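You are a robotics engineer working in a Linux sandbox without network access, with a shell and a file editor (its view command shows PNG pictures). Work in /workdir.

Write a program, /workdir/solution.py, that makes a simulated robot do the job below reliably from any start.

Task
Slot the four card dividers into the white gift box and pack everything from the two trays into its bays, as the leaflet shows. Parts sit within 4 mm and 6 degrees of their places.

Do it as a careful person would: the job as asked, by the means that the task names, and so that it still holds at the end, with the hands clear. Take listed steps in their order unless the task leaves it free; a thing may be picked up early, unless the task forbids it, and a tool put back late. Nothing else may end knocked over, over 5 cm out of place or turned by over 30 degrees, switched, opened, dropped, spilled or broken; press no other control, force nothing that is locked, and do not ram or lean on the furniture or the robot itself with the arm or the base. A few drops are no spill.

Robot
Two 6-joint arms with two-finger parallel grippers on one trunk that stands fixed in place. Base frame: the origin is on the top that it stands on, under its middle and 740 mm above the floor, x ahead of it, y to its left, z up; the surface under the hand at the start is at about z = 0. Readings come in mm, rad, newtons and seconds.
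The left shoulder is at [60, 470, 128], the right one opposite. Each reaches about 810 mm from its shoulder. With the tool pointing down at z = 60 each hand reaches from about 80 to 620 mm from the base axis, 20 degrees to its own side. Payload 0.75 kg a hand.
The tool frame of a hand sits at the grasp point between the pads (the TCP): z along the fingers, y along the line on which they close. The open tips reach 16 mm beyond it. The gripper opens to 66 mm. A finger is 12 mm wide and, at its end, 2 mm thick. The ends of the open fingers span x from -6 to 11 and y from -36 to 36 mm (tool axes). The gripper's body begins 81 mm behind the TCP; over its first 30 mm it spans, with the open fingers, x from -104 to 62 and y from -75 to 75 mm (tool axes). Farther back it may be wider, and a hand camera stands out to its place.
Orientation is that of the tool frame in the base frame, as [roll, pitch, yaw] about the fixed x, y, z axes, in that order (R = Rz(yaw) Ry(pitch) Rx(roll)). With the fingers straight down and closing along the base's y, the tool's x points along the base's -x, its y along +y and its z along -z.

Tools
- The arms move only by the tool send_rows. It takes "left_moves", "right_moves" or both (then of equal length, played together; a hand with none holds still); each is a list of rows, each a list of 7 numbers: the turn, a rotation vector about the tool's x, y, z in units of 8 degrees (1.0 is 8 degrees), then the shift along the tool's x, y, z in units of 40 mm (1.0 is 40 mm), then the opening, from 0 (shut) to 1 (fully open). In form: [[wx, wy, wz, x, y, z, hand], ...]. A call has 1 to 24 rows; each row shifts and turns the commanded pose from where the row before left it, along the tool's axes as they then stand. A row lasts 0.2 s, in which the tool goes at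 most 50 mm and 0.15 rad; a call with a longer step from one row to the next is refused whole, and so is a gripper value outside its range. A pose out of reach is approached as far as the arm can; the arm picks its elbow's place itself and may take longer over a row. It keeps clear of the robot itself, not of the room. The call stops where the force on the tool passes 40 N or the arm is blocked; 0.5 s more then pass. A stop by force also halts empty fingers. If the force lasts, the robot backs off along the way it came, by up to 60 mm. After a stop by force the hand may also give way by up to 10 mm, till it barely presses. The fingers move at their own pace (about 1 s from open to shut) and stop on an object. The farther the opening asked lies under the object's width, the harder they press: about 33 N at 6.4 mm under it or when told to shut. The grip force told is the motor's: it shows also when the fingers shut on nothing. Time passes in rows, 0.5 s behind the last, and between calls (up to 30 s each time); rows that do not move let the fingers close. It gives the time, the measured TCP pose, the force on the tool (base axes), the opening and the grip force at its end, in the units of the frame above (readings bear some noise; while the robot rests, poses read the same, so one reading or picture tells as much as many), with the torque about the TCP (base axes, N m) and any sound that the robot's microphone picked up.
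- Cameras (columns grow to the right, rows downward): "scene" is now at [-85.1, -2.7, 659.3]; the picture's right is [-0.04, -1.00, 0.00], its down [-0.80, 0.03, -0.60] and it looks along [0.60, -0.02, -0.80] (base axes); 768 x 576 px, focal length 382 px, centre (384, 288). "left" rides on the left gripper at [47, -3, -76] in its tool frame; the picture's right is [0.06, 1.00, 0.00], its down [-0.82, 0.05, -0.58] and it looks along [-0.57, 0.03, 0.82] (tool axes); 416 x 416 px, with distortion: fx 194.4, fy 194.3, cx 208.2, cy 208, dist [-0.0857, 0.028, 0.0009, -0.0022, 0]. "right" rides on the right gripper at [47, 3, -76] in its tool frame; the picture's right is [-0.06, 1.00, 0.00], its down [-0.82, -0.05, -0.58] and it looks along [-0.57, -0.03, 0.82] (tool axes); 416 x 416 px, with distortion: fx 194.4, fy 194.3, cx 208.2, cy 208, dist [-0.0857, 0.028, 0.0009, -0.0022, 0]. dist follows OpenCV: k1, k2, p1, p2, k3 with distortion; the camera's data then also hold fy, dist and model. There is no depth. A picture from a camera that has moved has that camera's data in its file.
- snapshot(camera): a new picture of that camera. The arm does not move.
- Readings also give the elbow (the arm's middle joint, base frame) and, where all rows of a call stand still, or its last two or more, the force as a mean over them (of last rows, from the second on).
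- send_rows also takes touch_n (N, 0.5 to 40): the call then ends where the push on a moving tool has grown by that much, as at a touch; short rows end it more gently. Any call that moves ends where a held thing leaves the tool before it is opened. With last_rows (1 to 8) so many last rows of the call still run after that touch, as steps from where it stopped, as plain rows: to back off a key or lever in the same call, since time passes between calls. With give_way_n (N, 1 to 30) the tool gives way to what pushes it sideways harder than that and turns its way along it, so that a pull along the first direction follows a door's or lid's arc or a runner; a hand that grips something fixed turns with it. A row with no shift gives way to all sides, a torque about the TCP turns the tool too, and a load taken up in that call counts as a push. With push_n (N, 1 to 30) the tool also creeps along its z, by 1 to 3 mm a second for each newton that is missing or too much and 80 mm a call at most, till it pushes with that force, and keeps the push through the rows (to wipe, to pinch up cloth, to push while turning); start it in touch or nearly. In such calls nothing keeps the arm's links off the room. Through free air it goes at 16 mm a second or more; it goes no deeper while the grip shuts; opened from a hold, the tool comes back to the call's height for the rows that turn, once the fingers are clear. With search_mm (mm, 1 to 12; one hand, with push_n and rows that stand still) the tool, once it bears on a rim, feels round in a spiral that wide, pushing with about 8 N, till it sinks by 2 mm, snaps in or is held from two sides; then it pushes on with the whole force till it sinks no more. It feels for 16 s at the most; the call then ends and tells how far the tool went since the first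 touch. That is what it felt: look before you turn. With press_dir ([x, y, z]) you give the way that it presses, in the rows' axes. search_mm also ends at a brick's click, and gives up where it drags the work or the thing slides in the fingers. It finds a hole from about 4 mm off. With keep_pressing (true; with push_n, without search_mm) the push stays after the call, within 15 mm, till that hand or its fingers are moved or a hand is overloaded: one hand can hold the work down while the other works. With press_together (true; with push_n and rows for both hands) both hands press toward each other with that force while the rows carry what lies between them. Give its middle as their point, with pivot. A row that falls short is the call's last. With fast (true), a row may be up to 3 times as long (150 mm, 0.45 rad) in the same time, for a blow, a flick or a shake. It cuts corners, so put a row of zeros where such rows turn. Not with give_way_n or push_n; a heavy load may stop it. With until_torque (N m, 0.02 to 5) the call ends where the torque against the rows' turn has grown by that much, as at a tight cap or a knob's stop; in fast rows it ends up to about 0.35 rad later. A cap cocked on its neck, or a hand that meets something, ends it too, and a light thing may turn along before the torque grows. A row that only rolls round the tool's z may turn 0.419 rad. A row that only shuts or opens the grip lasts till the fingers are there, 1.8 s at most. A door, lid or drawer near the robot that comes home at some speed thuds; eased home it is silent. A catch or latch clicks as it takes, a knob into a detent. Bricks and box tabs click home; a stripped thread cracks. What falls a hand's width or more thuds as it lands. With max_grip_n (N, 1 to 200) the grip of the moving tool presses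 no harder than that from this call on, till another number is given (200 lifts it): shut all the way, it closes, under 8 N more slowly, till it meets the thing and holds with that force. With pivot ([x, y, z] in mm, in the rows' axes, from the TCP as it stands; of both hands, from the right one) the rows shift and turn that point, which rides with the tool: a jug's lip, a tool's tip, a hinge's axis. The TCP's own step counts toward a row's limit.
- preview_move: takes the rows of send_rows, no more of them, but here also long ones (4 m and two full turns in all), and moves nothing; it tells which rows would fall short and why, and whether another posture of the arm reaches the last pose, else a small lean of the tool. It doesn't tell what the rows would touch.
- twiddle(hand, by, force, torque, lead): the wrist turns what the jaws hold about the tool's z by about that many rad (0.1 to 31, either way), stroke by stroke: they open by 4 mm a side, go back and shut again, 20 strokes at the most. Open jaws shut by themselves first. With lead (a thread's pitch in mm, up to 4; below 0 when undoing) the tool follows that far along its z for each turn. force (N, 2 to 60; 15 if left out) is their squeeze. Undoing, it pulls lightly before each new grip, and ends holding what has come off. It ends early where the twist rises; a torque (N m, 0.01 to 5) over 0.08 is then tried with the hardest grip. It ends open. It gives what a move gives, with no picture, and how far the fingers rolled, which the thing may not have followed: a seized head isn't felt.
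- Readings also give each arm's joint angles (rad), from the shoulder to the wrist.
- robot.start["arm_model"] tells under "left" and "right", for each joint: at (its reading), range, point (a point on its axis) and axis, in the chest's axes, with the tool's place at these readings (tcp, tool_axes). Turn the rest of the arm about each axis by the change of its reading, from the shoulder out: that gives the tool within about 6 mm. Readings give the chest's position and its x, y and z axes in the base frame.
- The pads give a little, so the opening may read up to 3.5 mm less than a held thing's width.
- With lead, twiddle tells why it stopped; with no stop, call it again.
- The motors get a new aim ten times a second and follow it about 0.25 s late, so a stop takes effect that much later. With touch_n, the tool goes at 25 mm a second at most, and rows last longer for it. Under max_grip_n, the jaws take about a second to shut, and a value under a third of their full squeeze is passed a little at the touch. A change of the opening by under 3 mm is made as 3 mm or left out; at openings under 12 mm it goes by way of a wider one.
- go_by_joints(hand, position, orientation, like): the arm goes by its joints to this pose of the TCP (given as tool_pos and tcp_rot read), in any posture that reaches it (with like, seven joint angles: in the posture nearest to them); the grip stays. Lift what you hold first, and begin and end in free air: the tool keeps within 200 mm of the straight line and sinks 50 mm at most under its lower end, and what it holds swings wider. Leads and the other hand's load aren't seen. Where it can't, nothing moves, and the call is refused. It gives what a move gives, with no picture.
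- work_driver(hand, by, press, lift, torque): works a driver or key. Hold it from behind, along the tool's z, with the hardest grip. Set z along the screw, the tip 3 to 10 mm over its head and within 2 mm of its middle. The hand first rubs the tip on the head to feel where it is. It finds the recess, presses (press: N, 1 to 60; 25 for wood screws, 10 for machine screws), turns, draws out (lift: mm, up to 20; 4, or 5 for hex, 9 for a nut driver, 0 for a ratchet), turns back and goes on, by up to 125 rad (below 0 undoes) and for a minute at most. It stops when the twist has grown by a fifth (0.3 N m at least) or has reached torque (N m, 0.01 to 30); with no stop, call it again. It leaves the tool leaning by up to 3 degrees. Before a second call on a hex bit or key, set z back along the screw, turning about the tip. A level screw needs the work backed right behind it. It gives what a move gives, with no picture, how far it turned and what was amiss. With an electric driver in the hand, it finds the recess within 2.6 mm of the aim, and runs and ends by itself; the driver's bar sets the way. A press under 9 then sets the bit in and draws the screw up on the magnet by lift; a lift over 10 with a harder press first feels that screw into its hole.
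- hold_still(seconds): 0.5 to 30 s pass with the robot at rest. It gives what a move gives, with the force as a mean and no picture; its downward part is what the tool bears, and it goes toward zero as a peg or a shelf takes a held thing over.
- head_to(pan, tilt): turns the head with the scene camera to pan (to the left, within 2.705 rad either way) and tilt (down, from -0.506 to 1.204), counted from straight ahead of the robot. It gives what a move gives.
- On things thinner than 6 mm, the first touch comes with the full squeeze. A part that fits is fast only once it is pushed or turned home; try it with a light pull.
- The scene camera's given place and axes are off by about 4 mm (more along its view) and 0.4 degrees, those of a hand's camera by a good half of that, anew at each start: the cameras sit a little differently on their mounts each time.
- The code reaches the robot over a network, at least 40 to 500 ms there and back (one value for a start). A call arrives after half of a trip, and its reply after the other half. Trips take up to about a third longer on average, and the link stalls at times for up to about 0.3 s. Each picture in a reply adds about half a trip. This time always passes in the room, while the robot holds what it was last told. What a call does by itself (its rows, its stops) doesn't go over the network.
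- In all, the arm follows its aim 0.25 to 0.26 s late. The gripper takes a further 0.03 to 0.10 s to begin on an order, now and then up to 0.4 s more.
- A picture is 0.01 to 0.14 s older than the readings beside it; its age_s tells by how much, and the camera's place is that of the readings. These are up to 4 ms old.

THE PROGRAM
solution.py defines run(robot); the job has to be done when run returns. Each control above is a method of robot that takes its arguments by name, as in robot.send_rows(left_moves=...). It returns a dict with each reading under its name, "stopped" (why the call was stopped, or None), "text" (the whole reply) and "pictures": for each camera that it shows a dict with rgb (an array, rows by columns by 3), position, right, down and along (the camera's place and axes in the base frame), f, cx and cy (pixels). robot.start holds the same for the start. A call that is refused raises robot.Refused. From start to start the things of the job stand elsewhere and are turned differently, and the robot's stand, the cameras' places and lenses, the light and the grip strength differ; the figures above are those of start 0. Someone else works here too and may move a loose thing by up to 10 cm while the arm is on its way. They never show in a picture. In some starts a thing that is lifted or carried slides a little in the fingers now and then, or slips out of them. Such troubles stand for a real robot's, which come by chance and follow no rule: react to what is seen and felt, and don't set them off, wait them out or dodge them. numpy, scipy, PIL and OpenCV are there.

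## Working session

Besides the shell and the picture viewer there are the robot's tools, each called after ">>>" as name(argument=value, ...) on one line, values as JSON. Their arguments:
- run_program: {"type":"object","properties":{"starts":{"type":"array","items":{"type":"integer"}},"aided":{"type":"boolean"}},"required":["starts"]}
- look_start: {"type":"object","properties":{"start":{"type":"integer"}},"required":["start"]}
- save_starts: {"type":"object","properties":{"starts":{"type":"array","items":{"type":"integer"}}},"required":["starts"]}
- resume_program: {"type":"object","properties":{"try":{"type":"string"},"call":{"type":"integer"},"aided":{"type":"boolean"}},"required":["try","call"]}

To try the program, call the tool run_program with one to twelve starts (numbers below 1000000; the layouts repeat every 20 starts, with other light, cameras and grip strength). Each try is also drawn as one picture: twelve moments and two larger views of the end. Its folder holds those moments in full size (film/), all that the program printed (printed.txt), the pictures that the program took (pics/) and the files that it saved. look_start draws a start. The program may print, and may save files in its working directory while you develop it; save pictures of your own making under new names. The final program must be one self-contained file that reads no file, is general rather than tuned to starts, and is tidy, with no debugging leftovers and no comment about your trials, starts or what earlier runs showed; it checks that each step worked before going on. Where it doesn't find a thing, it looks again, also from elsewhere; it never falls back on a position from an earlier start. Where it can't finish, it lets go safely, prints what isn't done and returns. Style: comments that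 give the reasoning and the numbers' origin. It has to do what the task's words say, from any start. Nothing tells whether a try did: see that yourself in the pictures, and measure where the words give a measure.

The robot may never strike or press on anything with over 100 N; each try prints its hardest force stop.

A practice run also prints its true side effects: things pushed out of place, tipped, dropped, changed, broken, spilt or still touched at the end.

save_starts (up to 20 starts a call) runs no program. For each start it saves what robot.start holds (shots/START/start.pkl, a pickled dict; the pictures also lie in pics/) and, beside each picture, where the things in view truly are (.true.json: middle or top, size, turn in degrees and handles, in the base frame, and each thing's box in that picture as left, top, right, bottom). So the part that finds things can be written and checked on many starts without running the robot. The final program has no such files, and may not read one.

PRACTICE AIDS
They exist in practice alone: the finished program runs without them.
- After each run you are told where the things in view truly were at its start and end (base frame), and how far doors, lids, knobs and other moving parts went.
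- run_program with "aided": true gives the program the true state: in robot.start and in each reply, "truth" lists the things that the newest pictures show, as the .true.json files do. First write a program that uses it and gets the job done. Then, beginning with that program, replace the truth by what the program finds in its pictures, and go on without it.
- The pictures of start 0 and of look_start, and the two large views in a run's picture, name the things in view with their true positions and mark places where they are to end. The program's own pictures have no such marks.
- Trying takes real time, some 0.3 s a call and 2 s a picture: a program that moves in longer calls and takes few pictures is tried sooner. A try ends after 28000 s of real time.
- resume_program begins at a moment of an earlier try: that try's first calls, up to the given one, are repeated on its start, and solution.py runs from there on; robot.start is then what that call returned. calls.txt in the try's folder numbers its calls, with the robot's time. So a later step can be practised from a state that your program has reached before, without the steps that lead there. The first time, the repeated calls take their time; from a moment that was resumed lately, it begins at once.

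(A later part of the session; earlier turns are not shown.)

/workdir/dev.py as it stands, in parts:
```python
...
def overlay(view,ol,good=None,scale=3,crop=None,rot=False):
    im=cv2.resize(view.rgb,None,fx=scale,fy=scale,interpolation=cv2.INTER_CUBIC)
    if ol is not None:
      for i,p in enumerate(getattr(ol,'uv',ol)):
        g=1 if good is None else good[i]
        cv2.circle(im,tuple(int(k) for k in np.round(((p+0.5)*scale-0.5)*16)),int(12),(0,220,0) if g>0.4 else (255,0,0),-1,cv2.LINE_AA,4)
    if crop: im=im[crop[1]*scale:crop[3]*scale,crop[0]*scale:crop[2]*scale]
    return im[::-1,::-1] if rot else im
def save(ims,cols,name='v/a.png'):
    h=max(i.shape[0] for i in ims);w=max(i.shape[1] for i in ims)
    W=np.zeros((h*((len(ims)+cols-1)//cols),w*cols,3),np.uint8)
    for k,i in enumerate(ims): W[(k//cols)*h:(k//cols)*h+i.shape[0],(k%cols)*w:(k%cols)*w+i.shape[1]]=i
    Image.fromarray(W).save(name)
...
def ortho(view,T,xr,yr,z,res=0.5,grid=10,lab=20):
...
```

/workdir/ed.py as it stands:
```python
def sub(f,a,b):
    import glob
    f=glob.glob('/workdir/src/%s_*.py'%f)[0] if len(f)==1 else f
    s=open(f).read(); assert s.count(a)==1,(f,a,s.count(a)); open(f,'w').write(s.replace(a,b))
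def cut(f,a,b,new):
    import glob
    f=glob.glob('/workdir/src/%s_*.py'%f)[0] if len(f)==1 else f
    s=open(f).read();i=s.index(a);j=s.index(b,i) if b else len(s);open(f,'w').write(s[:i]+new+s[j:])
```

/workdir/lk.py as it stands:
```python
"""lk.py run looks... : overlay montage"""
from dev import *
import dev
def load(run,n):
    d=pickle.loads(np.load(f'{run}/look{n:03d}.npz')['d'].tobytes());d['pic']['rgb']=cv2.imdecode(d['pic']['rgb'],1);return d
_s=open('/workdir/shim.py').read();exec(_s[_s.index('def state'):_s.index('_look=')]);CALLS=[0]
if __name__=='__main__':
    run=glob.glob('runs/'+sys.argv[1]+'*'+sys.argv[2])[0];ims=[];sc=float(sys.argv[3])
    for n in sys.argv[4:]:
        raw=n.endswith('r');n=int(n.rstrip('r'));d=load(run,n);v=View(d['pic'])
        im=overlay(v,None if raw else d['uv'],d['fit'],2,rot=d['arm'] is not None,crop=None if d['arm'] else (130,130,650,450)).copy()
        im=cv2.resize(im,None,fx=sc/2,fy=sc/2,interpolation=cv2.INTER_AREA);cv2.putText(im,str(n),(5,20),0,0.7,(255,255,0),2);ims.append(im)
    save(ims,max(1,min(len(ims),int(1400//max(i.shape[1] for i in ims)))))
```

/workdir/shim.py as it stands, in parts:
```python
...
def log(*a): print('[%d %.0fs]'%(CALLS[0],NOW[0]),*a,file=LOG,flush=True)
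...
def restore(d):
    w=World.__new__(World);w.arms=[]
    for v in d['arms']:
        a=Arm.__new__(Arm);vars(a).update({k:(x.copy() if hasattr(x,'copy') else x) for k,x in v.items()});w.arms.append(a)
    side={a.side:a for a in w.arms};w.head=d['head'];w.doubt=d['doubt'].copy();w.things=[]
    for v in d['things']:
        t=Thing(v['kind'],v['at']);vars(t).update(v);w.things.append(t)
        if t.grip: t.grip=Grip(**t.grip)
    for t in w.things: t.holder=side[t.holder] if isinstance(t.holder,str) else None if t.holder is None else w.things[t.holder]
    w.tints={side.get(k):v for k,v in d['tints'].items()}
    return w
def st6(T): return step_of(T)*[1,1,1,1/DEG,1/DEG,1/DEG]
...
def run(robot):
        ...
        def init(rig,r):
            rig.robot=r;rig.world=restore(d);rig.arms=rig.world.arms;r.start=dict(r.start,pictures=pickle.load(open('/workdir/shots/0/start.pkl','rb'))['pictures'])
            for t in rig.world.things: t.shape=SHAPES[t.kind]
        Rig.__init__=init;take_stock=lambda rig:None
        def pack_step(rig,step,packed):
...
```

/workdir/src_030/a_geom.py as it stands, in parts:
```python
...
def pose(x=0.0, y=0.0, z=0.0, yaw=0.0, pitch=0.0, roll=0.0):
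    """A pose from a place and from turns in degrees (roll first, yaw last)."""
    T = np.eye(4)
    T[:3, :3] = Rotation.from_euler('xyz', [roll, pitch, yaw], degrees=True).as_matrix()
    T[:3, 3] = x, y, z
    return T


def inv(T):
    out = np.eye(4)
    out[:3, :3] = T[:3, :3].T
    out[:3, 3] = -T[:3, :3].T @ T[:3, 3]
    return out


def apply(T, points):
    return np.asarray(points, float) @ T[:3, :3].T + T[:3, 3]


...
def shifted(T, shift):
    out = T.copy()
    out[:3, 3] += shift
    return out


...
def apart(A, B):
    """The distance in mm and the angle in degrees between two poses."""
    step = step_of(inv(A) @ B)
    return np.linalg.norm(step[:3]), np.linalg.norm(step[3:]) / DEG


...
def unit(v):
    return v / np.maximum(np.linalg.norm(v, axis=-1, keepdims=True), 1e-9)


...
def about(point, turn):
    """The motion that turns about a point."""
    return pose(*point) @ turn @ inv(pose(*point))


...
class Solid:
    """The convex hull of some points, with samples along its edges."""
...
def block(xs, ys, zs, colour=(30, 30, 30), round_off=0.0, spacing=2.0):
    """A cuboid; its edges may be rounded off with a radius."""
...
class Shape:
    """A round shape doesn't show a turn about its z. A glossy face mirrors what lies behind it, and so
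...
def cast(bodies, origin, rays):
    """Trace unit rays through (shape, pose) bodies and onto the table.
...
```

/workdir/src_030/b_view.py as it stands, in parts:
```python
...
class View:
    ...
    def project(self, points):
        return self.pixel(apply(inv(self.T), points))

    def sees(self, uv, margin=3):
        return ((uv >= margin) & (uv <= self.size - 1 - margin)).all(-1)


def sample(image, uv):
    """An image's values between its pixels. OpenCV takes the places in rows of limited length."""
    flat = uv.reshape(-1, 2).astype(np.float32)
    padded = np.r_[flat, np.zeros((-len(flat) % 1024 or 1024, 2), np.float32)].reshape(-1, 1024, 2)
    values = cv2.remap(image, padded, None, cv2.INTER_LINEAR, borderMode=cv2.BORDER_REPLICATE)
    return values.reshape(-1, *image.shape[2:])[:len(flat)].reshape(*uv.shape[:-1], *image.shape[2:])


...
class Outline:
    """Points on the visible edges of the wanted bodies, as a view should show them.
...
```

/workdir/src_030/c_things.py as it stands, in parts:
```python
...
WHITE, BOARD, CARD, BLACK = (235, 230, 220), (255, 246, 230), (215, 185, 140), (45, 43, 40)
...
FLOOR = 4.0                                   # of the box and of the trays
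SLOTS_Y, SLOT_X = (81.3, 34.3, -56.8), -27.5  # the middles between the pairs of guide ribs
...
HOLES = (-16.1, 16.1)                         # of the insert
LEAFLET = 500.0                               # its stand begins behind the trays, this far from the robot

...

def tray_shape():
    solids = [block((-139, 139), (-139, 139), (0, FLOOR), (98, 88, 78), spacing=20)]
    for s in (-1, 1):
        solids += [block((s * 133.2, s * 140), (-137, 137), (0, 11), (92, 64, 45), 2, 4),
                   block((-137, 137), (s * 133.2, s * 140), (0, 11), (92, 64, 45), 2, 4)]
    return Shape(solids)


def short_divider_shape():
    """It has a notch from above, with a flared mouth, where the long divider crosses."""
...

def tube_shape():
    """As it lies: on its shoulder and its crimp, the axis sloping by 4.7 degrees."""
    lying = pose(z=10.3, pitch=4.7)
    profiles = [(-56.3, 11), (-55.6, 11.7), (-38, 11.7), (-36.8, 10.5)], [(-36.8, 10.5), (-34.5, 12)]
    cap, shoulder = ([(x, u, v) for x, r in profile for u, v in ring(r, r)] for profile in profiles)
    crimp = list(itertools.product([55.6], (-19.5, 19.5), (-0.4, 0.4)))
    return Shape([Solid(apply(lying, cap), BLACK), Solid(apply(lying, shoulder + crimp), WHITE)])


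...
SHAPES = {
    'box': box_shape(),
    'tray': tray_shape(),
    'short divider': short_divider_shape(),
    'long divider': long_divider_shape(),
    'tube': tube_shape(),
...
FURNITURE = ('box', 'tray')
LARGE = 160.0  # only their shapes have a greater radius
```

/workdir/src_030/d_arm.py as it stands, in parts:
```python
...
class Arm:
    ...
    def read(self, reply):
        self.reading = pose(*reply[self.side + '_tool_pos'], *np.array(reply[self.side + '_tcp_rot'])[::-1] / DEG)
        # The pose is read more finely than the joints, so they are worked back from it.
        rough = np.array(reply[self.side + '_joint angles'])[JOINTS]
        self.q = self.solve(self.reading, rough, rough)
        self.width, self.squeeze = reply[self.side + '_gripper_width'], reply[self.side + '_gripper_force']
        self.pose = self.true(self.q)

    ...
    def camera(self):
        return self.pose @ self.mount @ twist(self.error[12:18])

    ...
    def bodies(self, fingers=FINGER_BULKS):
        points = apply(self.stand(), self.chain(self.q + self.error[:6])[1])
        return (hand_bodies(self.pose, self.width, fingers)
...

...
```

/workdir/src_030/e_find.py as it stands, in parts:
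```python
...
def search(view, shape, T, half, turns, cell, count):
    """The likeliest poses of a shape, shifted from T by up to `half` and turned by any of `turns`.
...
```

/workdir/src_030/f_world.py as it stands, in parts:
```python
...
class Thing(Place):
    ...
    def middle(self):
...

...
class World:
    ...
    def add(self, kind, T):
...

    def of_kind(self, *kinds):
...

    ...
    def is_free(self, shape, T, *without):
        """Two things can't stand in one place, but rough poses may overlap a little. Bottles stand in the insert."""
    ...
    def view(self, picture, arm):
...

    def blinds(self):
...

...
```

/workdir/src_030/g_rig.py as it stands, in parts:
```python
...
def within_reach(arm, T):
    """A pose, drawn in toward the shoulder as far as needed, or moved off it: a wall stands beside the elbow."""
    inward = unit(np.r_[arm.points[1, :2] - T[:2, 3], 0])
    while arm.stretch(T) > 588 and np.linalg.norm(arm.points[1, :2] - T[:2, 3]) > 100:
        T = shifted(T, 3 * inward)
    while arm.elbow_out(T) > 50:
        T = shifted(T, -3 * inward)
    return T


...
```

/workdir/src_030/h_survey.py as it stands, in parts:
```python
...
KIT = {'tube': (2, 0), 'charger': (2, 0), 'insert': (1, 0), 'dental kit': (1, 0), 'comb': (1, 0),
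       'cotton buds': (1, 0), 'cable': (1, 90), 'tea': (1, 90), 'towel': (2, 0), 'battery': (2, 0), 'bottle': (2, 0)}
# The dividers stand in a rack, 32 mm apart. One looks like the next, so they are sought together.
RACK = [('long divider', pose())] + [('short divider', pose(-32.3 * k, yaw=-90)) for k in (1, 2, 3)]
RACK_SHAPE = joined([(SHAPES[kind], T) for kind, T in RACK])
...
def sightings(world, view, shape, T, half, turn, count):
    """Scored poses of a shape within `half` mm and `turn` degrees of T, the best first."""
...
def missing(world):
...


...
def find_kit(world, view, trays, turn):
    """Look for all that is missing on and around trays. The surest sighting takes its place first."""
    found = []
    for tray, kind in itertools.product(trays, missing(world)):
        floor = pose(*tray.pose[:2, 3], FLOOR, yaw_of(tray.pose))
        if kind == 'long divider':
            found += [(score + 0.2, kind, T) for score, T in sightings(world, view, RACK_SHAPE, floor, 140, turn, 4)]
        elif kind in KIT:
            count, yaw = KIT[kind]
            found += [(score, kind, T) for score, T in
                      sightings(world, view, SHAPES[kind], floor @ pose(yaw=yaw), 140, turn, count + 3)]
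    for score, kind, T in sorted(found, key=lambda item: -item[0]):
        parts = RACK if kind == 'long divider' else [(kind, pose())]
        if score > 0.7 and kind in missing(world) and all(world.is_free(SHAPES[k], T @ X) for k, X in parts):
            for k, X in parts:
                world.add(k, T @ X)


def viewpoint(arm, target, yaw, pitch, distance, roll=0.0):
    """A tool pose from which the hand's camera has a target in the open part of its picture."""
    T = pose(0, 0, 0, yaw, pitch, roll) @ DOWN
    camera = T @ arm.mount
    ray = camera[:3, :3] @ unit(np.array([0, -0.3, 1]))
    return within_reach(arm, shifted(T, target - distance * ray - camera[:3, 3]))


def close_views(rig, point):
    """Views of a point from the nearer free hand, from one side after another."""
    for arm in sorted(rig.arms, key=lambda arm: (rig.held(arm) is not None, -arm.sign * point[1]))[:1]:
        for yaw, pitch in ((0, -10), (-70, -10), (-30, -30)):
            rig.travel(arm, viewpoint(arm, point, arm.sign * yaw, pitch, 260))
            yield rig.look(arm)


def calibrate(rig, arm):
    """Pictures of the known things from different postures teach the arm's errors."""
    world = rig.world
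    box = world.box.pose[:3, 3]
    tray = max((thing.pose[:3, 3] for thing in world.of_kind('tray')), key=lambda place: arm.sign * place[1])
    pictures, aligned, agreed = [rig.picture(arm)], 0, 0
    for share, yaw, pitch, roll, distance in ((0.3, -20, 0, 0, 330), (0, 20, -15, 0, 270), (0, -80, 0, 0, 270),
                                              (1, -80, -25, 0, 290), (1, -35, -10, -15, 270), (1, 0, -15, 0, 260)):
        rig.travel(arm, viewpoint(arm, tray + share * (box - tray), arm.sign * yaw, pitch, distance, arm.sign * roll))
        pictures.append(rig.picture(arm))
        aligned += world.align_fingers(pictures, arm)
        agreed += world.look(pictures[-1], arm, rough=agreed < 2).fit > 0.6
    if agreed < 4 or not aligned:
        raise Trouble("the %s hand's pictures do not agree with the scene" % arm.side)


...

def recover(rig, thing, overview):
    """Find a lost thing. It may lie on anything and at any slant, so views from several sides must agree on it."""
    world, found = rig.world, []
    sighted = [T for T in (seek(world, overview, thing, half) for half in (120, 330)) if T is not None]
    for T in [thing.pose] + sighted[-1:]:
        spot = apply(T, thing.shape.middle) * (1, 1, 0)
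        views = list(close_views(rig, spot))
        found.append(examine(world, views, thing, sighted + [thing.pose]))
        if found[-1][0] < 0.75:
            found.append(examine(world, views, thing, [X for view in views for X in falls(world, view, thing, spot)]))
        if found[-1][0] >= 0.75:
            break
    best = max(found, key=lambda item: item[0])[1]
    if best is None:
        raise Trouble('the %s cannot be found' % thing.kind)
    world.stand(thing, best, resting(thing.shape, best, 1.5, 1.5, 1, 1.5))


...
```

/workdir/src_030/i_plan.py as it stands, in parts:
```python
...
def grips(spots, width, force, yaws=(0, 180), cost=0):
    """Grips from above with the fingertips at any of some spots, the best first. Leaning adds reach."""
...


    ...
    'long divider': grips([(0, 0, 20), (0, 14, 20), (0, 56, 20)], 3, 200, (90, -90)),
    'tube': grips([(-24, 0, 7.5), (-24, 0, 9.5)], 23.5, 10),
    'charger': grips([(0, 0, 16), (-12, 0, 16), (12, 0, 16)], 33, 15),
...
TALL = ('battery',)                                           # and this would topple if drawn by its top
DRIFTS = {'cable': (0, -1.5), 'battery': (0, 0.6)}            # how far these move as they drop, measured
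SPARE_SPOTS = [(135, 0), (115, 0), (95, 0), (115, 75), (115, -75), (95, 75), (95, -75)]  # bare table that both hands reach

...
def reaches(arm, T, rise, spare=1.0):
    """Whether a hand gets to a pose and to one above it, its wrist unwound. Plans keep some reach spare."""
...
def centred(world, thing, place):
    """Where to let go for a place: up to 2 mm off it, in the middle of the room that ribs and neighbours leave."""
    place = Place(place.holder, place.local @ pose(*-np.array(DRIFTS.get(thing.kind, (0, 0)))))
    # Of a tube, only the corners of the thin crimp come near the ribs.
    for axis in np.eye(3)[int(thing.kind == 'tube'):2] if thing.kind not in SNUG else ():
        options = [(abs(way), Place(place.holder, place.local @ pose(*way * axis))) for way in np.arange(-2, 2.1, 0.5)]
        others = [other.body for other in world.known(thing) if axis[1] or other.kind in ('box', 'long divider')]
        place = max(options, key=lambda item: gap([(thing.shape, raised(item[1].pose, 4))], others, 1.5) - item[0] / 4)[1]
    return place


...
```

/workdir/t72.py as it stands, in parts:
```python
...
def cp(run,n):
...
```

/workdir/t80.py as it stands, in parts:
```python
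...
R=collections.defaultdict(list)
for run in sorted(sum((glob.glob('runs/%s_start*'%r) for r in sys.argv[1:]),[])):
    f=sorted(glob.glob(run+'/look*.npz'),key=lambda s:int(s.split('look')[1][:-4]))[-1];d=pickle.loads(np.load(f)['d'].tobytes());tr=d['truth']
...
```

```bash
cd /workdir && export OMP_NUM_THREADS=1 OPENBLAS_NUM_THREADS=1; cat > t81.py <<'EOF'
"""t81.py run kinds: faces of things, from the best views"""
from lk import *
run='runs/'+sys.argv[1];kinds=sys.argv[2:];best={}
FACES={'top':((0,0,1),(1,0,0),(0,1,0)),'-x':((-1,0,0),(0,0,1),(0,1,0)),'+x':((1,0,0),(0,0,1),(0,-1,0)),'+y':((0,1,0),(0,0,1),(1,0,0)),'-y':((0,-1,0),(0,0,1),(-1,0,0))}
for n in range(len(glob.glob(run+'/look*.npz'))):
    d=load(run,n)
    if not d['arm']: continue
    w=restore(d['after']);arm=next(a for a in w.arms if a.side==d['arm']);C=w.camera(arm)[0];v=None
    for t in w.of_kind(*kinds):
        if t.match<0.6: continue
        for f,(nn,u,l) in FACES.items():
            h=(t.shape.high-t.shape.low)/2;p=apply(t.pose,t.shape.middle+h*nn);to=C[:3,3]-p;q=(unit(to)@t.pose[:3,:3]@nn)/np.linalg.norm(to)
            if q>best.get((t.kind,f),(0,))[0]:
                v=v or w.view(d['pic'],arm)
                a,b=h@np.abs(u),h@np.abs(l);A,B=np.meshgrid(np.arange(a+3,-a-3,-1/3),np.arange(b+3,-b-3,-1/3),indexing='ij')
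                P=apply(t.pose,t.shape.middle+h*nn*(0.5 if t.kind=='tube' else 1)+A[...,None]*u+B[...,None]*l);uv=v.project(P)
                Q=P[9:-9:9,9:-9:9].reshape(-1,3);own=cast([t.body]+w.bodies(t)+w.blinds(),C[:3,3],unit(Q-C[:3,3]))[1]
                if v.sees(uv).mean()>0.95 and (own>0).mean()<(0.4 if t.kind=='tube' else 0.15): best[t.kind,f]=q,sample(v.rgb,uv),n
ims=[]
for k in kinds:
    for f in FACES:
        im=best.get((k,f),(0,np.zeros((9,9,3),np.uint8)))[1].copy();im=np.rot90(im,-1).copy() if im.shape[0]>im.shape[1] else im;ims.append(im);print(k,f,best.get((k,f),(0,0,0))[2],end='; ')
save(ims,5)
EOF
rm -f v/a.png; python3 t81.py 030_start30 charger tea insert cable
```

```text
charger top 143; charger -x 151; charger +x 74; charger +y 37; charger -y 113; tea top 274; tea -x 274; tea +x 254; tea +y 11; tea -y 392; insert top 174; insert -x 184; insert +x 340; insert +y 177; insert -y 151; cable top 254; cable -x 0; cable +x 254; cable +y 0; cable -y 0; 
```

View /workdir/v/a.png

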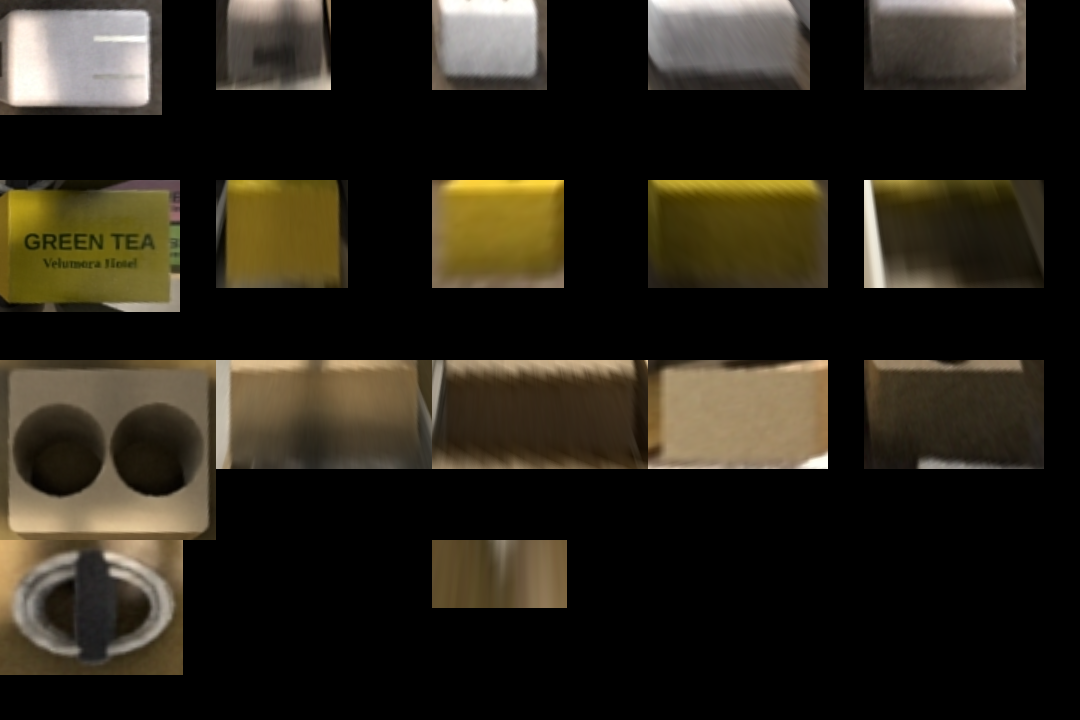

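```bash
cd /workdir && export OMP_NUM_THREADS=1 OPENBLAS_NUM_THREADS=1; cat > t82.py <<'EOF'
from lk import *
import re
run='runs/030_start30';L=open(run+'/log.txt').read();ims=[]
def get(n):
    d=load(run,n);w=restore(d['after']);arm=next(a for a in w.arms if a.side==d['arm']);return w,w.view(d['pic'],arm),arm
for k,z in (('tube',20),('dental kit',16.5),('comb',16.5),('tea',30),('charger',24)):
    n=int(re.search(r'== take %s.*?look (\d+)'%k,L,re.S)[1]);w,v,arm=get(n);t=min(w.of_kind(k),key=lambda t:apart(t.pose,arm.pose)[0])
    ims.append(ortho(v,t.pose,(-60,60),(-22,22),z,0.25))
n=int(re.search(r'== take charger.*?look (\d+)',L,re.S)[1]);w,v,arm=get(n);t=max(w.of_kind('tray'),key=lambda t:t.pose[1,3])
n=int(re.search(r'== take long.*?look (\d+)',L,re.S)[1]);w2,v2,arm=get(n)
save([np.hstack(ims),np.hstack([ortho(v,t.pose,(-20,150),(-150,150),4,0.5,20,40),cv2.resize(v.rgb[::-1,::-1],(340,340)),cv2.resize(v2.rgb[::-1,::-1],(340,340))])],1)
EOF
rm -f v/a.png; python3 t82.py
```

```text
(no output)
```

View /workdir/v/a.png

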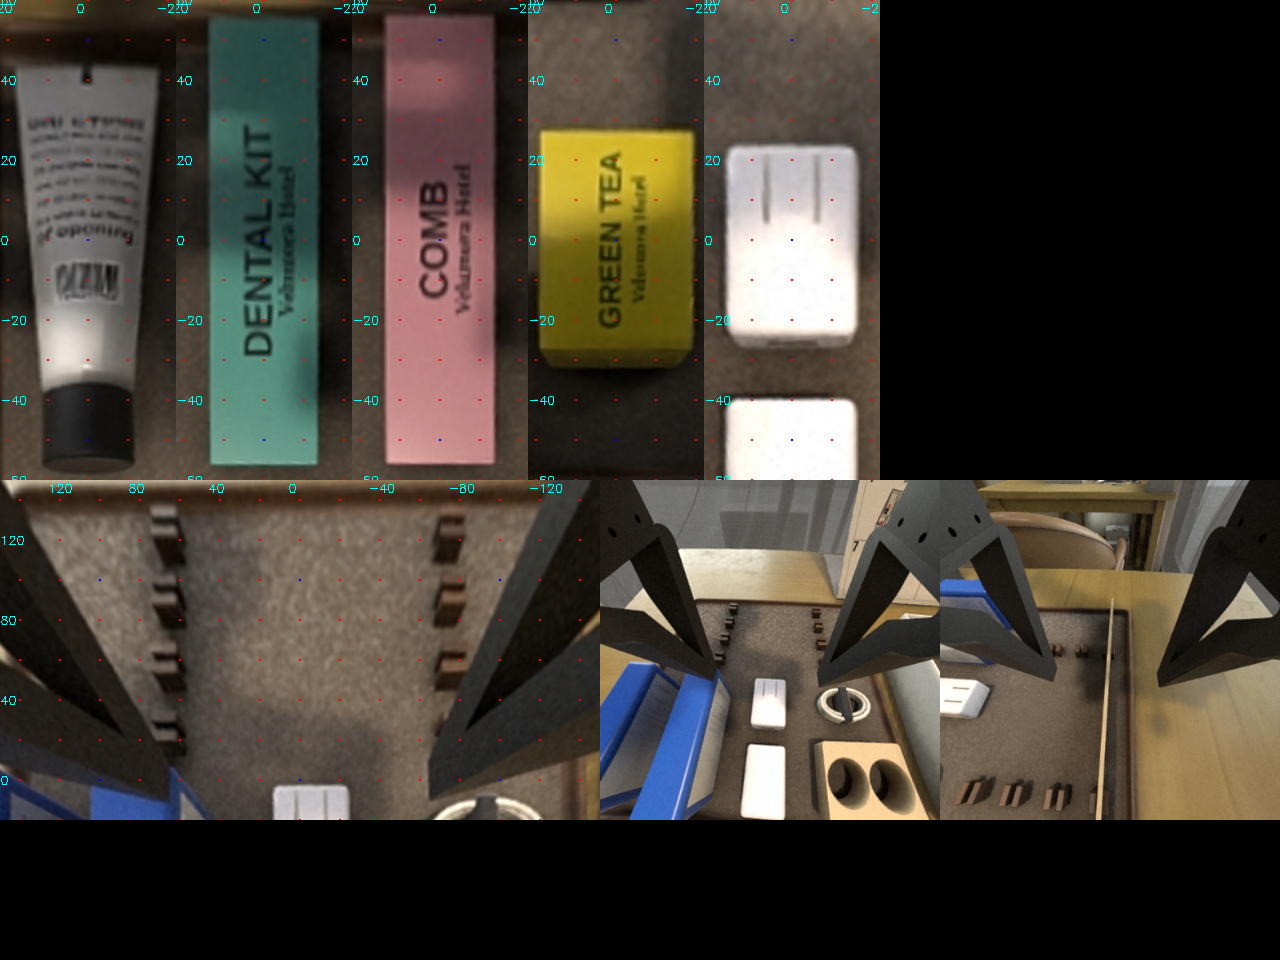

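```bash
cd /workdir && export OMP_NUM_THREADS=1 OPENBLAS_NUM_THREADS=1; cat > t83.py <<'EOF'
from lk import *
import re
run='runs/030_start30';L=open(run+'/log.txt').read();ims=[]
def get(n):
    d=load(run,n);w=restore(d['after']);arm=next(a for a in w.arms if a.side==d['arm']);return w,w.view(d['pic'],arm),arm
n=int(re.search(r'== take long.*?look (\d+)',L,re.S)[1]);w,v,arm=get(n);R=w.of_kind('long divider')[0].pose
H=float(sys.argv[1]);y0,y1=map(float,sys.argv[2:4]);x1=float(sys.argv[4])
posts=Shape([block((-32.3*k+a*2,-32.3*k+a*x1),(s*y0,s*y1),(0,H),(105,70,48)) for k in range(4) for a in(-1,1) for s in(-1,1)])
for n in (n,int(re.search(r'== take charger.*?look (\d+)',L,re.S)[1])):
    w,v,arm=get(n);o=Outline(v,[(posts,R)]+w.bodies()+w.blinds(),[0],2)
    for s in(-1,1):
        c=v.project(apply(R,(-55,s*65,6))).astype(int);c=np.clip(c,55,416-55)
        ims+=[overlay(v,x,None,3,(c[0]-55,c[1]-55,c[0]+55,c[1]+55),True) for x in (None,o)]
# USB port
w,v,arm=get(151);t=min(w.of_kind('charger'),key=lambda t:apart(t.pose,arm.pose)[0])
ims.append(ortho(v,t.pose@pose(-24,0,0,0,-90),(-4,30),(-20,20),0,0.125,5,10))
for n in (5,6,7):
    w,v,arm=get(n);t=min(w.of_kind('charger'),key=lambda t:t.pose[0,3]);ims.append(ortho(v,t.pose@pose(-24,0,0,0,-90),(-4,30),(-20,20),0,0.125,5,10))
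save(ims,4)
EOF
rm -f v/a.png; python3 t83.py 14 60 70 6
```

```text
(no output)
```

View /workdir/v/a.png

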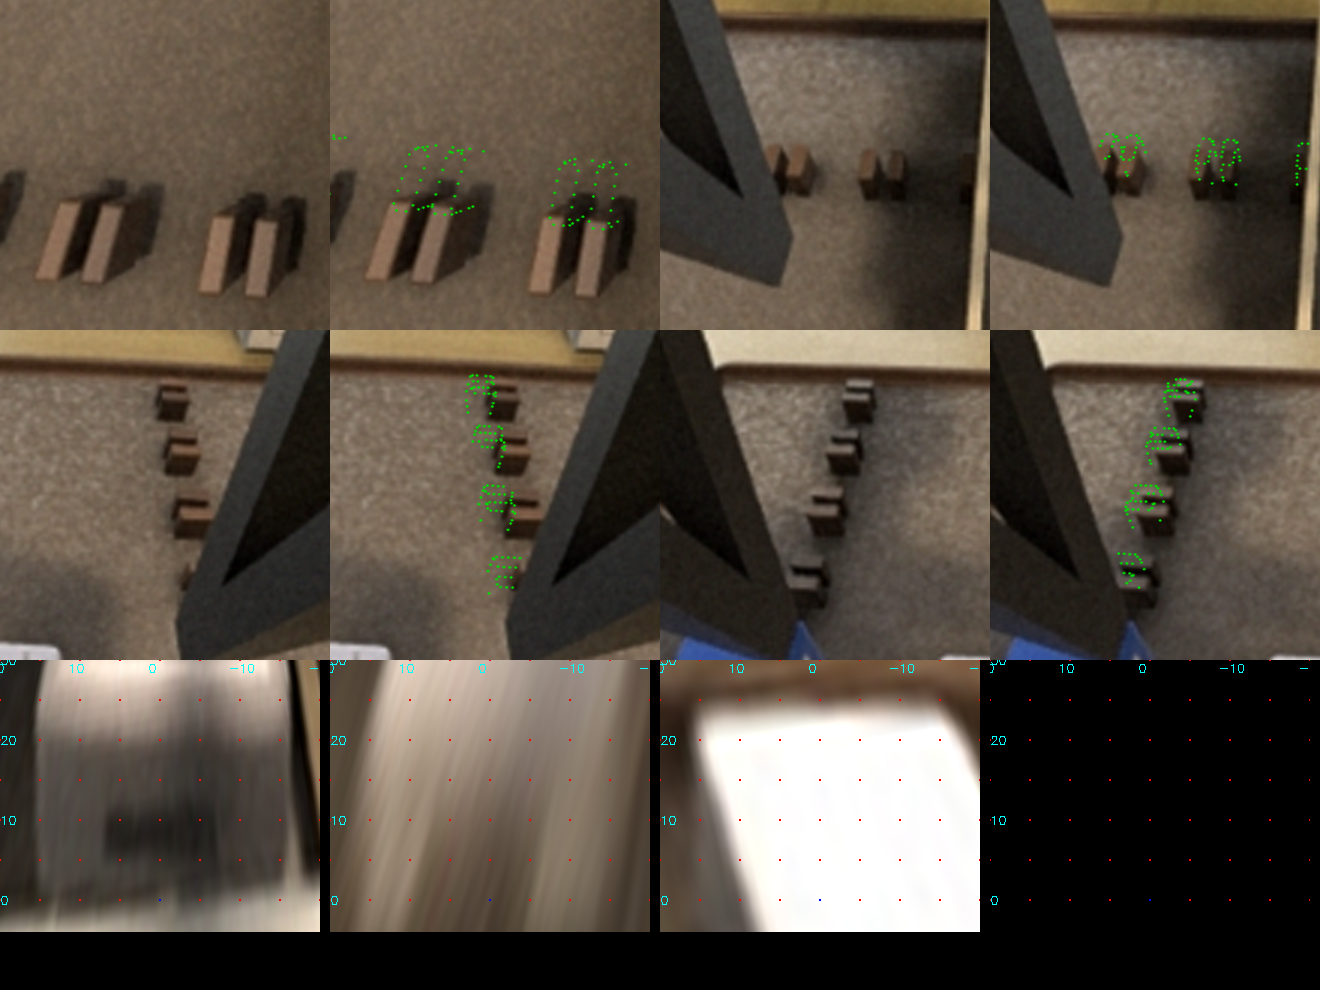

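```bash
cd /workdir && export OMP_NUM_THREADS=1 OPENBLAS_NUM_THREADS=1; cat > t83.py <<'EOF'
from lk import *
import re
ims=[]
for S in (30,32,34,38):
    run='runs/030_start%d'%S;L=open(run+'/log.txt').read()
    def get(n):
        d=load(run,n);w=restore(d['after']);arm=next(a for a in w.arms if a.side==d['arm']);return w,w.view(d['pic'],arm),arm
    n=int(re.search(r'== take long.*?look (\d+)',L,re.S)[1]);w,v,arm=get(n);t=max(w.of_kind('tray'),key=lambda t:t.pose[1,3]);print(st6(inv(t.pose)@w.of_kind('long divider')[0].pose))
    n=int(re.search(r'== take charger.*?look (\d+)',L,re.S)[1]);w,v,arm=get(n);t=max(w.of_kind('tray'),key=lambda t:t.pose[1,3])
    ims.append(np.clip(ortho(v,t.pose,(0,145),(-100,100),16,0.33,10,20)*1.4,0,255).astype(np.uint8))
save(ims,2)
EOF
rm -f v/a.png; python3 t83.py
```

```text
[116.22   2.46   3.45  -0.75   1.31   0.46]
[116.6    0.18   3.37  -0.33   0.9   -0.54]
[115.58   1.57   3.73  -0.65   0.46  -0.79]
[114.02   1.95   4.46  -0.69   0.37  -0.76]
```

View /workdir/v/a.png

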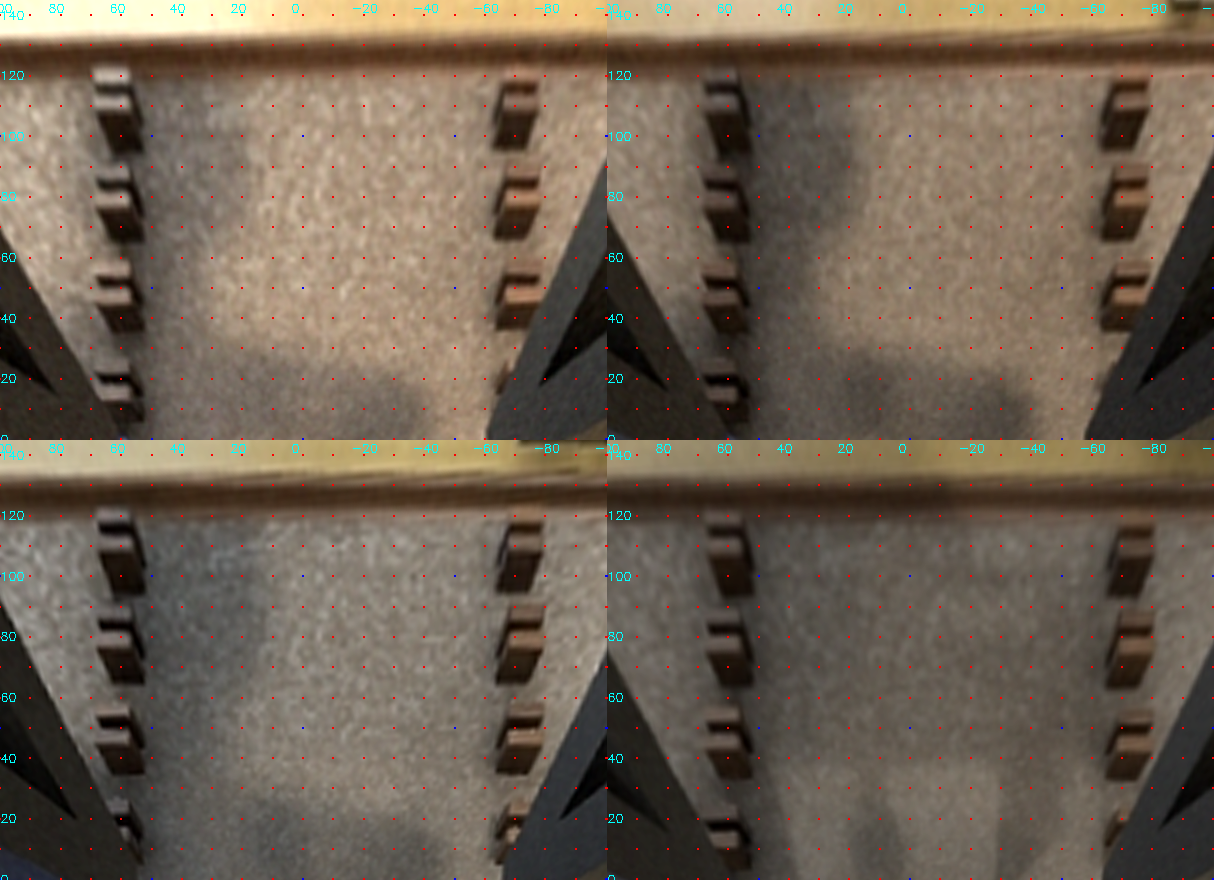

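```bash
cd /workdir && export OMP_NUM_THREADS=1 OPENBLAS_NUM_THREADS=1; cat > e60.py <<'EOF'
from ed import *
sub('c','''def tray_shape():
    solids''','''def tray_shape(with_rack=False):
    """The rack holds each of the four dividers between two pairs of low posts."""
    solids''')
sub('c','''(0, 11), (92, 64, 45), 2, 4)]
    return Shape(solids)
''','''(0, 11), (92, 64, 45), 2, 4)]
        solids += [block((x + 2 * s, x + 6 * s), (y - 6, y + 6), (FLOOR, 16), (92, 64, 45), spacing=4)
                   for x in 115 - RACK_PITCH * np.arange(4 * with_rack) for y in (62, -73)]
    return Shape(solids)
''')
sub('c','''LEAFLET = 500.0 ''','''RACK_PITCH = 32.3                             # from one divider to the next, on their tray
LEAFLET = 500.0 ''')
sub('c','''    """As it lies: on its shoulder and its crimp, the axis sloping by 4.7 degrees."""
    lying = pose(z=10.3, pitch=4.7)
''','')
sub('c','''def tube_shape():
''','''TUBE_AXIS = pose(1.1, 0, 10.3, pitch=4.7)  # as it lies, it slopes down from the cap to the crimp


def tube_shape():
''')
sub('c','Solid(apply(lying, cap), BLACK), Solid(apply(lying, shoulder','Solid(apply(TUBE_AXIS, cap), BLACK), Solid(apply(TUBE_AXIS, shoulder')
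sub('c','''    'tray': tray_shape(),
''','''    'tray': tray_shape(),
    'tray with rack': tray_shape(with_rack=True),
''')
sub('c','''LARGE = 160.0  # only their shapes have a greater radius
''','''LARGE = 160.0  # only their shapes have a greater radius

# Most shapes are the same after half a turn, so marks have to tell a thing's sides apart: print, a bar code, a socket,
# a label, notches. Each is a line's two ends, the way to plain places on either side, and how much darker it is than those.
CARTON_PRINT = [((-12, y, 16.5), (12, y, 16.5), (40, 0, 0), 0.3) for y in (1.5, -5.3)]
MARKS = {
    'short divider': [((SLOT_X, 0, 21), (SLOT_X, 0, 33), (8, 0, 0), 0.3)],
    'long divider': [((0, y, 3), (0, y, 15), (0, 8, 0), 0.3) for y in SLOTS_Y],
    'tube': [((-9, -4, 20), (-9, 4, 20), (-8, 0, 0.5), 0.3)],
    'charger': [((-24, -3, 9), (-24, 3, 9), (0, 11, 0), 0.3)],
    'dental kit': CARTON_PRINT, 'comb': CARTON_PRINT, 'cotton buds': CARTON_PRINT,
    'tea': [((-13, y, 30), (13, y, 30), (0, 11.5, 0), 0.3) for y in (1.3, -5.3)],
    'battery': [((0, -14, 15), (0, -14, 50), (45, 0, 0), -0.4)],
}
''')
sub('i',"'tube': grips([(-24, 0, 7.5), (-24, 0, 9.5)], 23.5, 10)","'tube': grips([(-23, 0, 7.5), (-23, 0, 9.5)], 23.5, 10)")
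sub('i',"DRIFTS = {'cable': (0, -1.5), 'battery': (0, 0.6)}            # how far these move as they drop, measured\n",
"# Two things are let go beside their places by what they were measured to drift, and a tube clear of the back ribs.\nOFFSETS = {'cable': (0, 1.5), 'battery': (0, -0.6), 'tube': (-1.1, 0)}\n")
sub('i',"pose(*-np.array(DRIFTS.get(thing.kind, (0, 0))))","pose(*OFFSETS.get(thing.kind, (0, 0)))")
sub('h',"# The dividers stand in a rack, 32 mm apart. One","# The dividers stand in a rack. One")
sub('h',"pose(-32.3 * k, yaw=-90)","pose(-RACK_PITCH * k, yaw=-90)")
cut('h',"            found += [(score + 0.2, kind, T)","def viewpoint",'''            found += [(score + 0.2, kind, tray, T) for score, T in sightings(world, view, RACK_SHAPE, floor, 140, turn, 4)]
        elif kind in KIT:
            count, yaw = KIT[kind]
            found += [(score, kind, tray, T) for score, T in
                      sightings(world, view, SHAPES[kind], floor @ pose(yaw=yaw), 140, turn, count + 3)]
    for score, kind, tray, T in sorted(found, key=lambda item: -item[0]):
        parts = RACK if kind == 'long divider' else [(kind, pose())]
        if score > 0.7 and kind in missing(world) and all(world.is_free(SHAPES[k], T @ X) for k, X in parts):
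            for k, X in parts:
                world.add(k, T @ X)
            if parts is RACK:
                tray.shape = SHAPES['tray with rack']


''')
cut('h',"def close_views","def calibrate",'''def close_views(rig, point):
    """Views of a point from the nearer free hand, from the first three different sides that it can reach."""
    arm, sides = min(rig.arms, key=lambda arm: (rig.held(arm) is not None, -arm.sign * point[1])), []
    for yaw, pitch in (0, -10), (-70, -10), (-30, -30), (-100, -30), (-35, 0), (0, 15), (-100, 15), (40, 0), (0, 35):
        T = viewpoint(arm, point, arm.sign * yaw, pitch, 260)
        if len(sides) < 3 and reaches(arm, T, 0, 0) and all(apart(T @ arm.mount, side)[0] > 60 for side in sides):
            sides.append(T @ arm.mount)
            rig.travel(arm, T)
            yield rig.look(arm)


''')
EOF
python3 e60.py; python3 - <<'EOF'
from ed import *
sub('shim.py',"    w.tints={side.get(k)","    for t in w.of_kind('tray'):\n        if t.pose[1,3]>0: t.shape=SHAPES['tray with rack']\n    w.tints={side.get(k)")
sub('shim.py',"            for t in rig.world.things: t.shape=SHAPES[t.kind]\n","")
EOF
cat > t84.py <<'EOF'
from t72 import *
w,_=cp('030_start30',5)
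class R:
    arms=w.arms
    def held(s,a): return None
    def travel(s,a,T): s.T=T
    def look(s,a): return s.T
for x in (540,480,400,300,200,140,100,60,20):
    print(x,' '.join('%d(%3.0f)'%(len(v),min([T[2,3] for T in v]+[999])) for y in (520,450,350,250,150,80,10,-10,-80,-150,-250,-350,-450,-520,-580) for v in [list(close_views(R(),np.array([x,y,0.])))]))
EOF
python3 t84.py
```

```text
Still running in the background as job /tmp/bash_jobs.1000/96ba51cd76d2 (pid 10043).
```

```bash
cd /workdir && cat /tmp/bash_jobs.1000/96ba51cd76d2/std*; kill -INT -- -$(cat /tmp/bash_jobs.1000/96ba51cd76d2/pid); sleep 2; cat /tmp/bash_jobs.1000/96ba51cd76d2/std* | tail -30;  kill -- -$(cat /tmp/bash_jobs.1000/96ba51cd76d2/pid)
```

```text
Traceback (most recent call last):
  File "/workdir/t84.py", line 9, in <module>
    print(x,' '.join('%d(%3.0f)'%(len(v),min([T[2,3] for T in v]+[999])) for y in (520,450,350,250,150,80,10,-10,-80,-150,-250,-350,-450,-520,-580) for v in [list(close_views(R(),np.array([x,y,0.])))]))
            ~~~~~~~~^^^^^^^^^^^^^^^^^^^^^^^^^^^^^^^^^^^^^^^^^^^^^^^^^^^^^^^^^^^^^^^^^^^^^^^^^^^^^^^^^^^^^^^^^^^^^^^^^^^^^^^^^^^^^^^^^^^^^^^^^^^^^^^^^^^^^^^^^^^^^^^^^^^^^^^^^^^^^^^^^^^^^^^^^^^^^^^^^^^^^
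  File "/workdir/t84.py", line 9, in <genexpr>
    print(x,' '.join('%d(%3.0f)'%(len(v),min([T[2,3] for T in v]+[999])) for y in (520,450,350,250,150,80,10,-10,-80,-150,-250,-350,-450,-520,-580) for v in [list(close_views(R(),np.array([x,y,0.])))]))
                                                                                                                                                              ~~~~^^^^^^^^^^^^^^^^^^^^^^^^^^^^^^^^^^^^^
  File "all", line 1449, in close_views
    T = viewpoint(arm, point, arm.sign * yaw, pitch, 260)
  File "all", line 1442, in viewpoint
    return within_reach(arm, shifted(T, target - distance * ray - camera[:3, 3]))
  File "all", line 1218, in within_reach
    while arm.elbow_out(T) > 50:
          ~~~~~~~~~~~~~^^^
  File "all", line 698, in elbow_out
    rise = np.arctan2(z, np.hypot(x, y)) + np.arccos(min(1.0, self.stretch(T) / 606))
                                                              ~~~~~~~~~~~~^^^
  File "all", line 693, in stretch
    return np.linalg.norm(self.wrist(T))
                          ~~~~~~~~~~^^^
  File "all", line 689, in wrist
    return apply(self.nominal(T) @ inv(self.tool), self.points[4]) - self.points[1]
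                                   ~~~^^^^^^^^^^^
  File "all", line 29, in inv
    def inv(T):
    
KeyboardInterruptbash: kill: (-10043) - No such process
```

```bash
cd /workdir && export OMP_NUM_THREADS=1 OPENBLAS_NUM_THREADS=1; grep -n "while " src/*.py | grep -v '#\|"""'; python3 - <<'EOF'
from ed import *
sub('g',"        T = shifted(T, -3 * inward)\n","        T = shifted(T, (1.5, -2.5 * arm.sign, 0))\n")
EOF
timeout 100 python3 t84.py
```

```text
src/f_world.py:298:        In the mean of several pictures the fingers stay sharp while the background fades.
src/g_rig.py:14:    while arm.stretch(T) > 588 and np.linalg.norm(arm.points[1, :2] - T[:2, 3]) > 100:
src/g_rig.py:16:    while arm.elbow_out(T) > 50:
src/i_plan.py:94:    while high - low > 1:
src/j_skills.py:182:        while catches < (5 if self.snug else 3) and misses < 8:
540 3(162) 3(162) 3(131) 3(131) 3(131) 3(131) 3(131) 3(130) 3(130) 3(130) 3(130) 3(130) 3(162) 3(162) 1(174)
480 3(162) 3(162) 3(131) 3(131) 3(131) 3(131) 3(131) 3(130) 3(130) 3(130) 3(130) 3(130) 3(162) 3(162) 1(174)
400 3(162) 3(162) 3(131) 3(131) 3(131) 3(131) 3(131) 3(130) 3(130) 3(130) 3(130) 3(130) 3(162) 3(162) 1(174)
300 3(162) 3(162) 3(131) 3(131) 3(131) 3(131) 3(131) 3(130) 3(130) 3(130) 3(130) 3(130) 3(162) 3(162) 1(174)
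200 3(162) 3(162) 2(162) 3(131) 3(131) 3(131) 3(131) 3(130) 3(130) 3(130) 3(130) 3(162) 3(162) 3(162) 1(174)
140 3(162) 3(162) 3(162) 3(131) 3(131) 3(131) 3(131) 3(130) 3(130) 3(130) 3(130) 2(162) 3(162) 3(171) 1(174)
100 3(171) 3(162) 3(162) 3(131) 3(131) 3(131) 3(131) 3(130) 3(130) 3(130) 3(130) 3(162) 3(162) 3(171) 1(174)
60 3(159) 3(159) 3(162) 3(131) 3(131) 3(131) 3(131) 3(130) 3(130) 3(130) 3(130) 3(162) 3(160) 3(160) 0(999)
20 3(159) 3(159) 3(162) 2(131) 3(131) 3(131) 2(131) 2(130) 3(130) 3(130) 2(130) 3(160) 3(160) 3(160) 0(999)
```

```bash
cd /workdir && export OMP_NUM_THREADS=1 OPENBLAS_NUM_THREADS=1; python3 - <<'EOF'
from ed import *
sub('h','''def recover(rig''','''def marks_shown(world, view, thing, T):
    """How plainly a view shows a thing's marks where a pose would have them: above 0 if they are there, below if not."""
    total, origin = 0.0, view.T[:3, 3]
    for first, last, aside, darker in MARKS.get(thing.kind, []):
        points = apply(T, np.linspace(first, last, 9) + np.outer((0, -1, 1), aside)[:, None])
        rays, uv = (points[1:] - origin).reshape(-1, 3), view.project(points)
        depth = cast([(thing.shape, T)] + world.bodies(thing) + world.blinds(), origin, unit(rays))[0]
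        facing = abs(unit(rays[0]) @ unit(np.cross(points[0, 1] - points[0, 0], points[1, 0] - points[0, 0])))
        if (depth > np.linalg.norm(rays, axis=1) - 6).all() and facing > 0.3 and view.sees(uv).all():
            mark, *sides = np.log(sample(view.smooth, uv)).mean((1, 2))
            total += facing * (np.clip(min((np.array(sides) - mark) / darker), 0, 1) - 0.2)
    return total


def oriented(world, views, thing, T):
    """Of a pose and its half turns, the one that the marks speak for; else the one nearest to how the thing last was."""
    shape = thing.shape
    turns = [about(shape.middle, pose(**{axis: 180})) for axis in ('yaw', 'pitch', 'roll') if not shape.is_round]
    if thing.kind == 'tube':
        turns = [TUBE_AXIS @ pose(roll=180) @ inv(TUBE_AXIS)]
    return max([T] + [T @ turn for turn in turns],
               key=lambda X: sum(marks_shown(world, view, thing, X) for view in views) - apart(X, thing.pose)[1] / 1000)


def recover(rig''')
EOF
cat > t85.py <<'EOF'
from lk import *
import collections,re
R=collections.defaultdict(list)
for run in sorted(sum((glob.glob('runs/%s_start*'%r) for r in sys.argv[1:]),[])):
    L=open(run+'/log.txt').read();L=L[:L.index('CHECKPOINT 0')]
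    for side in('left','right'):
        ns=[int(x) for x in re.findall(r'look (\d+) '+side,L)][:3];S=collections.defaultdict(float)
        for n in ns:
            d=load(run,n);w=restore(d['after']);arm=next(a for a in w.arms if a.side==side);v=w.view(d['pic'],arm)
            for i,t in enumerate(w.things):
                if t.kind in MARKS and t.middle[1]*arm.sign>0:
                    T=t.pose@pose(-1.1*(t.kind=='tube'))
                    tu=[pose()]+([TUBE_AXIS@pose(roll=180)@inv(TUBE_AXIS)] if t.kind=='tube' else [about(t.shape.middle,pose(**{a:180})) for a in('yaw','pitch','roll')])
                    S[t.kind,i]+=np.array([marks_shown(w,v,t,T@X) for X in tu])
        for (k,i),s in S.items(): R[k].append(s)
for k,v in R.items():
    v=np.array(v);m=v[:,0]-v[:,1:].max(1);print('%-14s'%k,len(v),'mean',v.mean(0),'margin pct',np.percentile(m,[0,5,25,50]))
EOF
timeout 500 python3 t85.py 027 030
```

```text
charger        44 mean [0. 0. 0. 0.] margin pct [0. 0. 0. 0.]
long divider   22 mean [ 0.51 -0.1  -0.74 -0.71] margin pct [-0.06  0.13  0.33  0.67]
short divider  66 mean [ 0.3  -0.22 -0.18 -0.15] margin pct [-0.06 -0.02  0.17  0.35]
battery        44 mean [0.3  0.   0.33 0.  ] margin pct [-0.26 -0.24 -0.02 -0.01]
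cotton buds    21 mean [0. 0. 0. 0.] margin pct [0. 0. 0. 0.]
dental kit     22 mean [0. 0. 0. 0.] margin pct [0. 0. 0. 0.]
comb           22 mean [0. 0. 0. 0.] margin pct [0. 0. 0. 0.]
tube           44 mean [1.52 0.  ] margin pct [1.11 1.18 1.23 1.57]
tea            22 mean [ 2.25 -0.24  0.    0.  ] margin pct [1.71 1.84 2.04 2.3 ]
```

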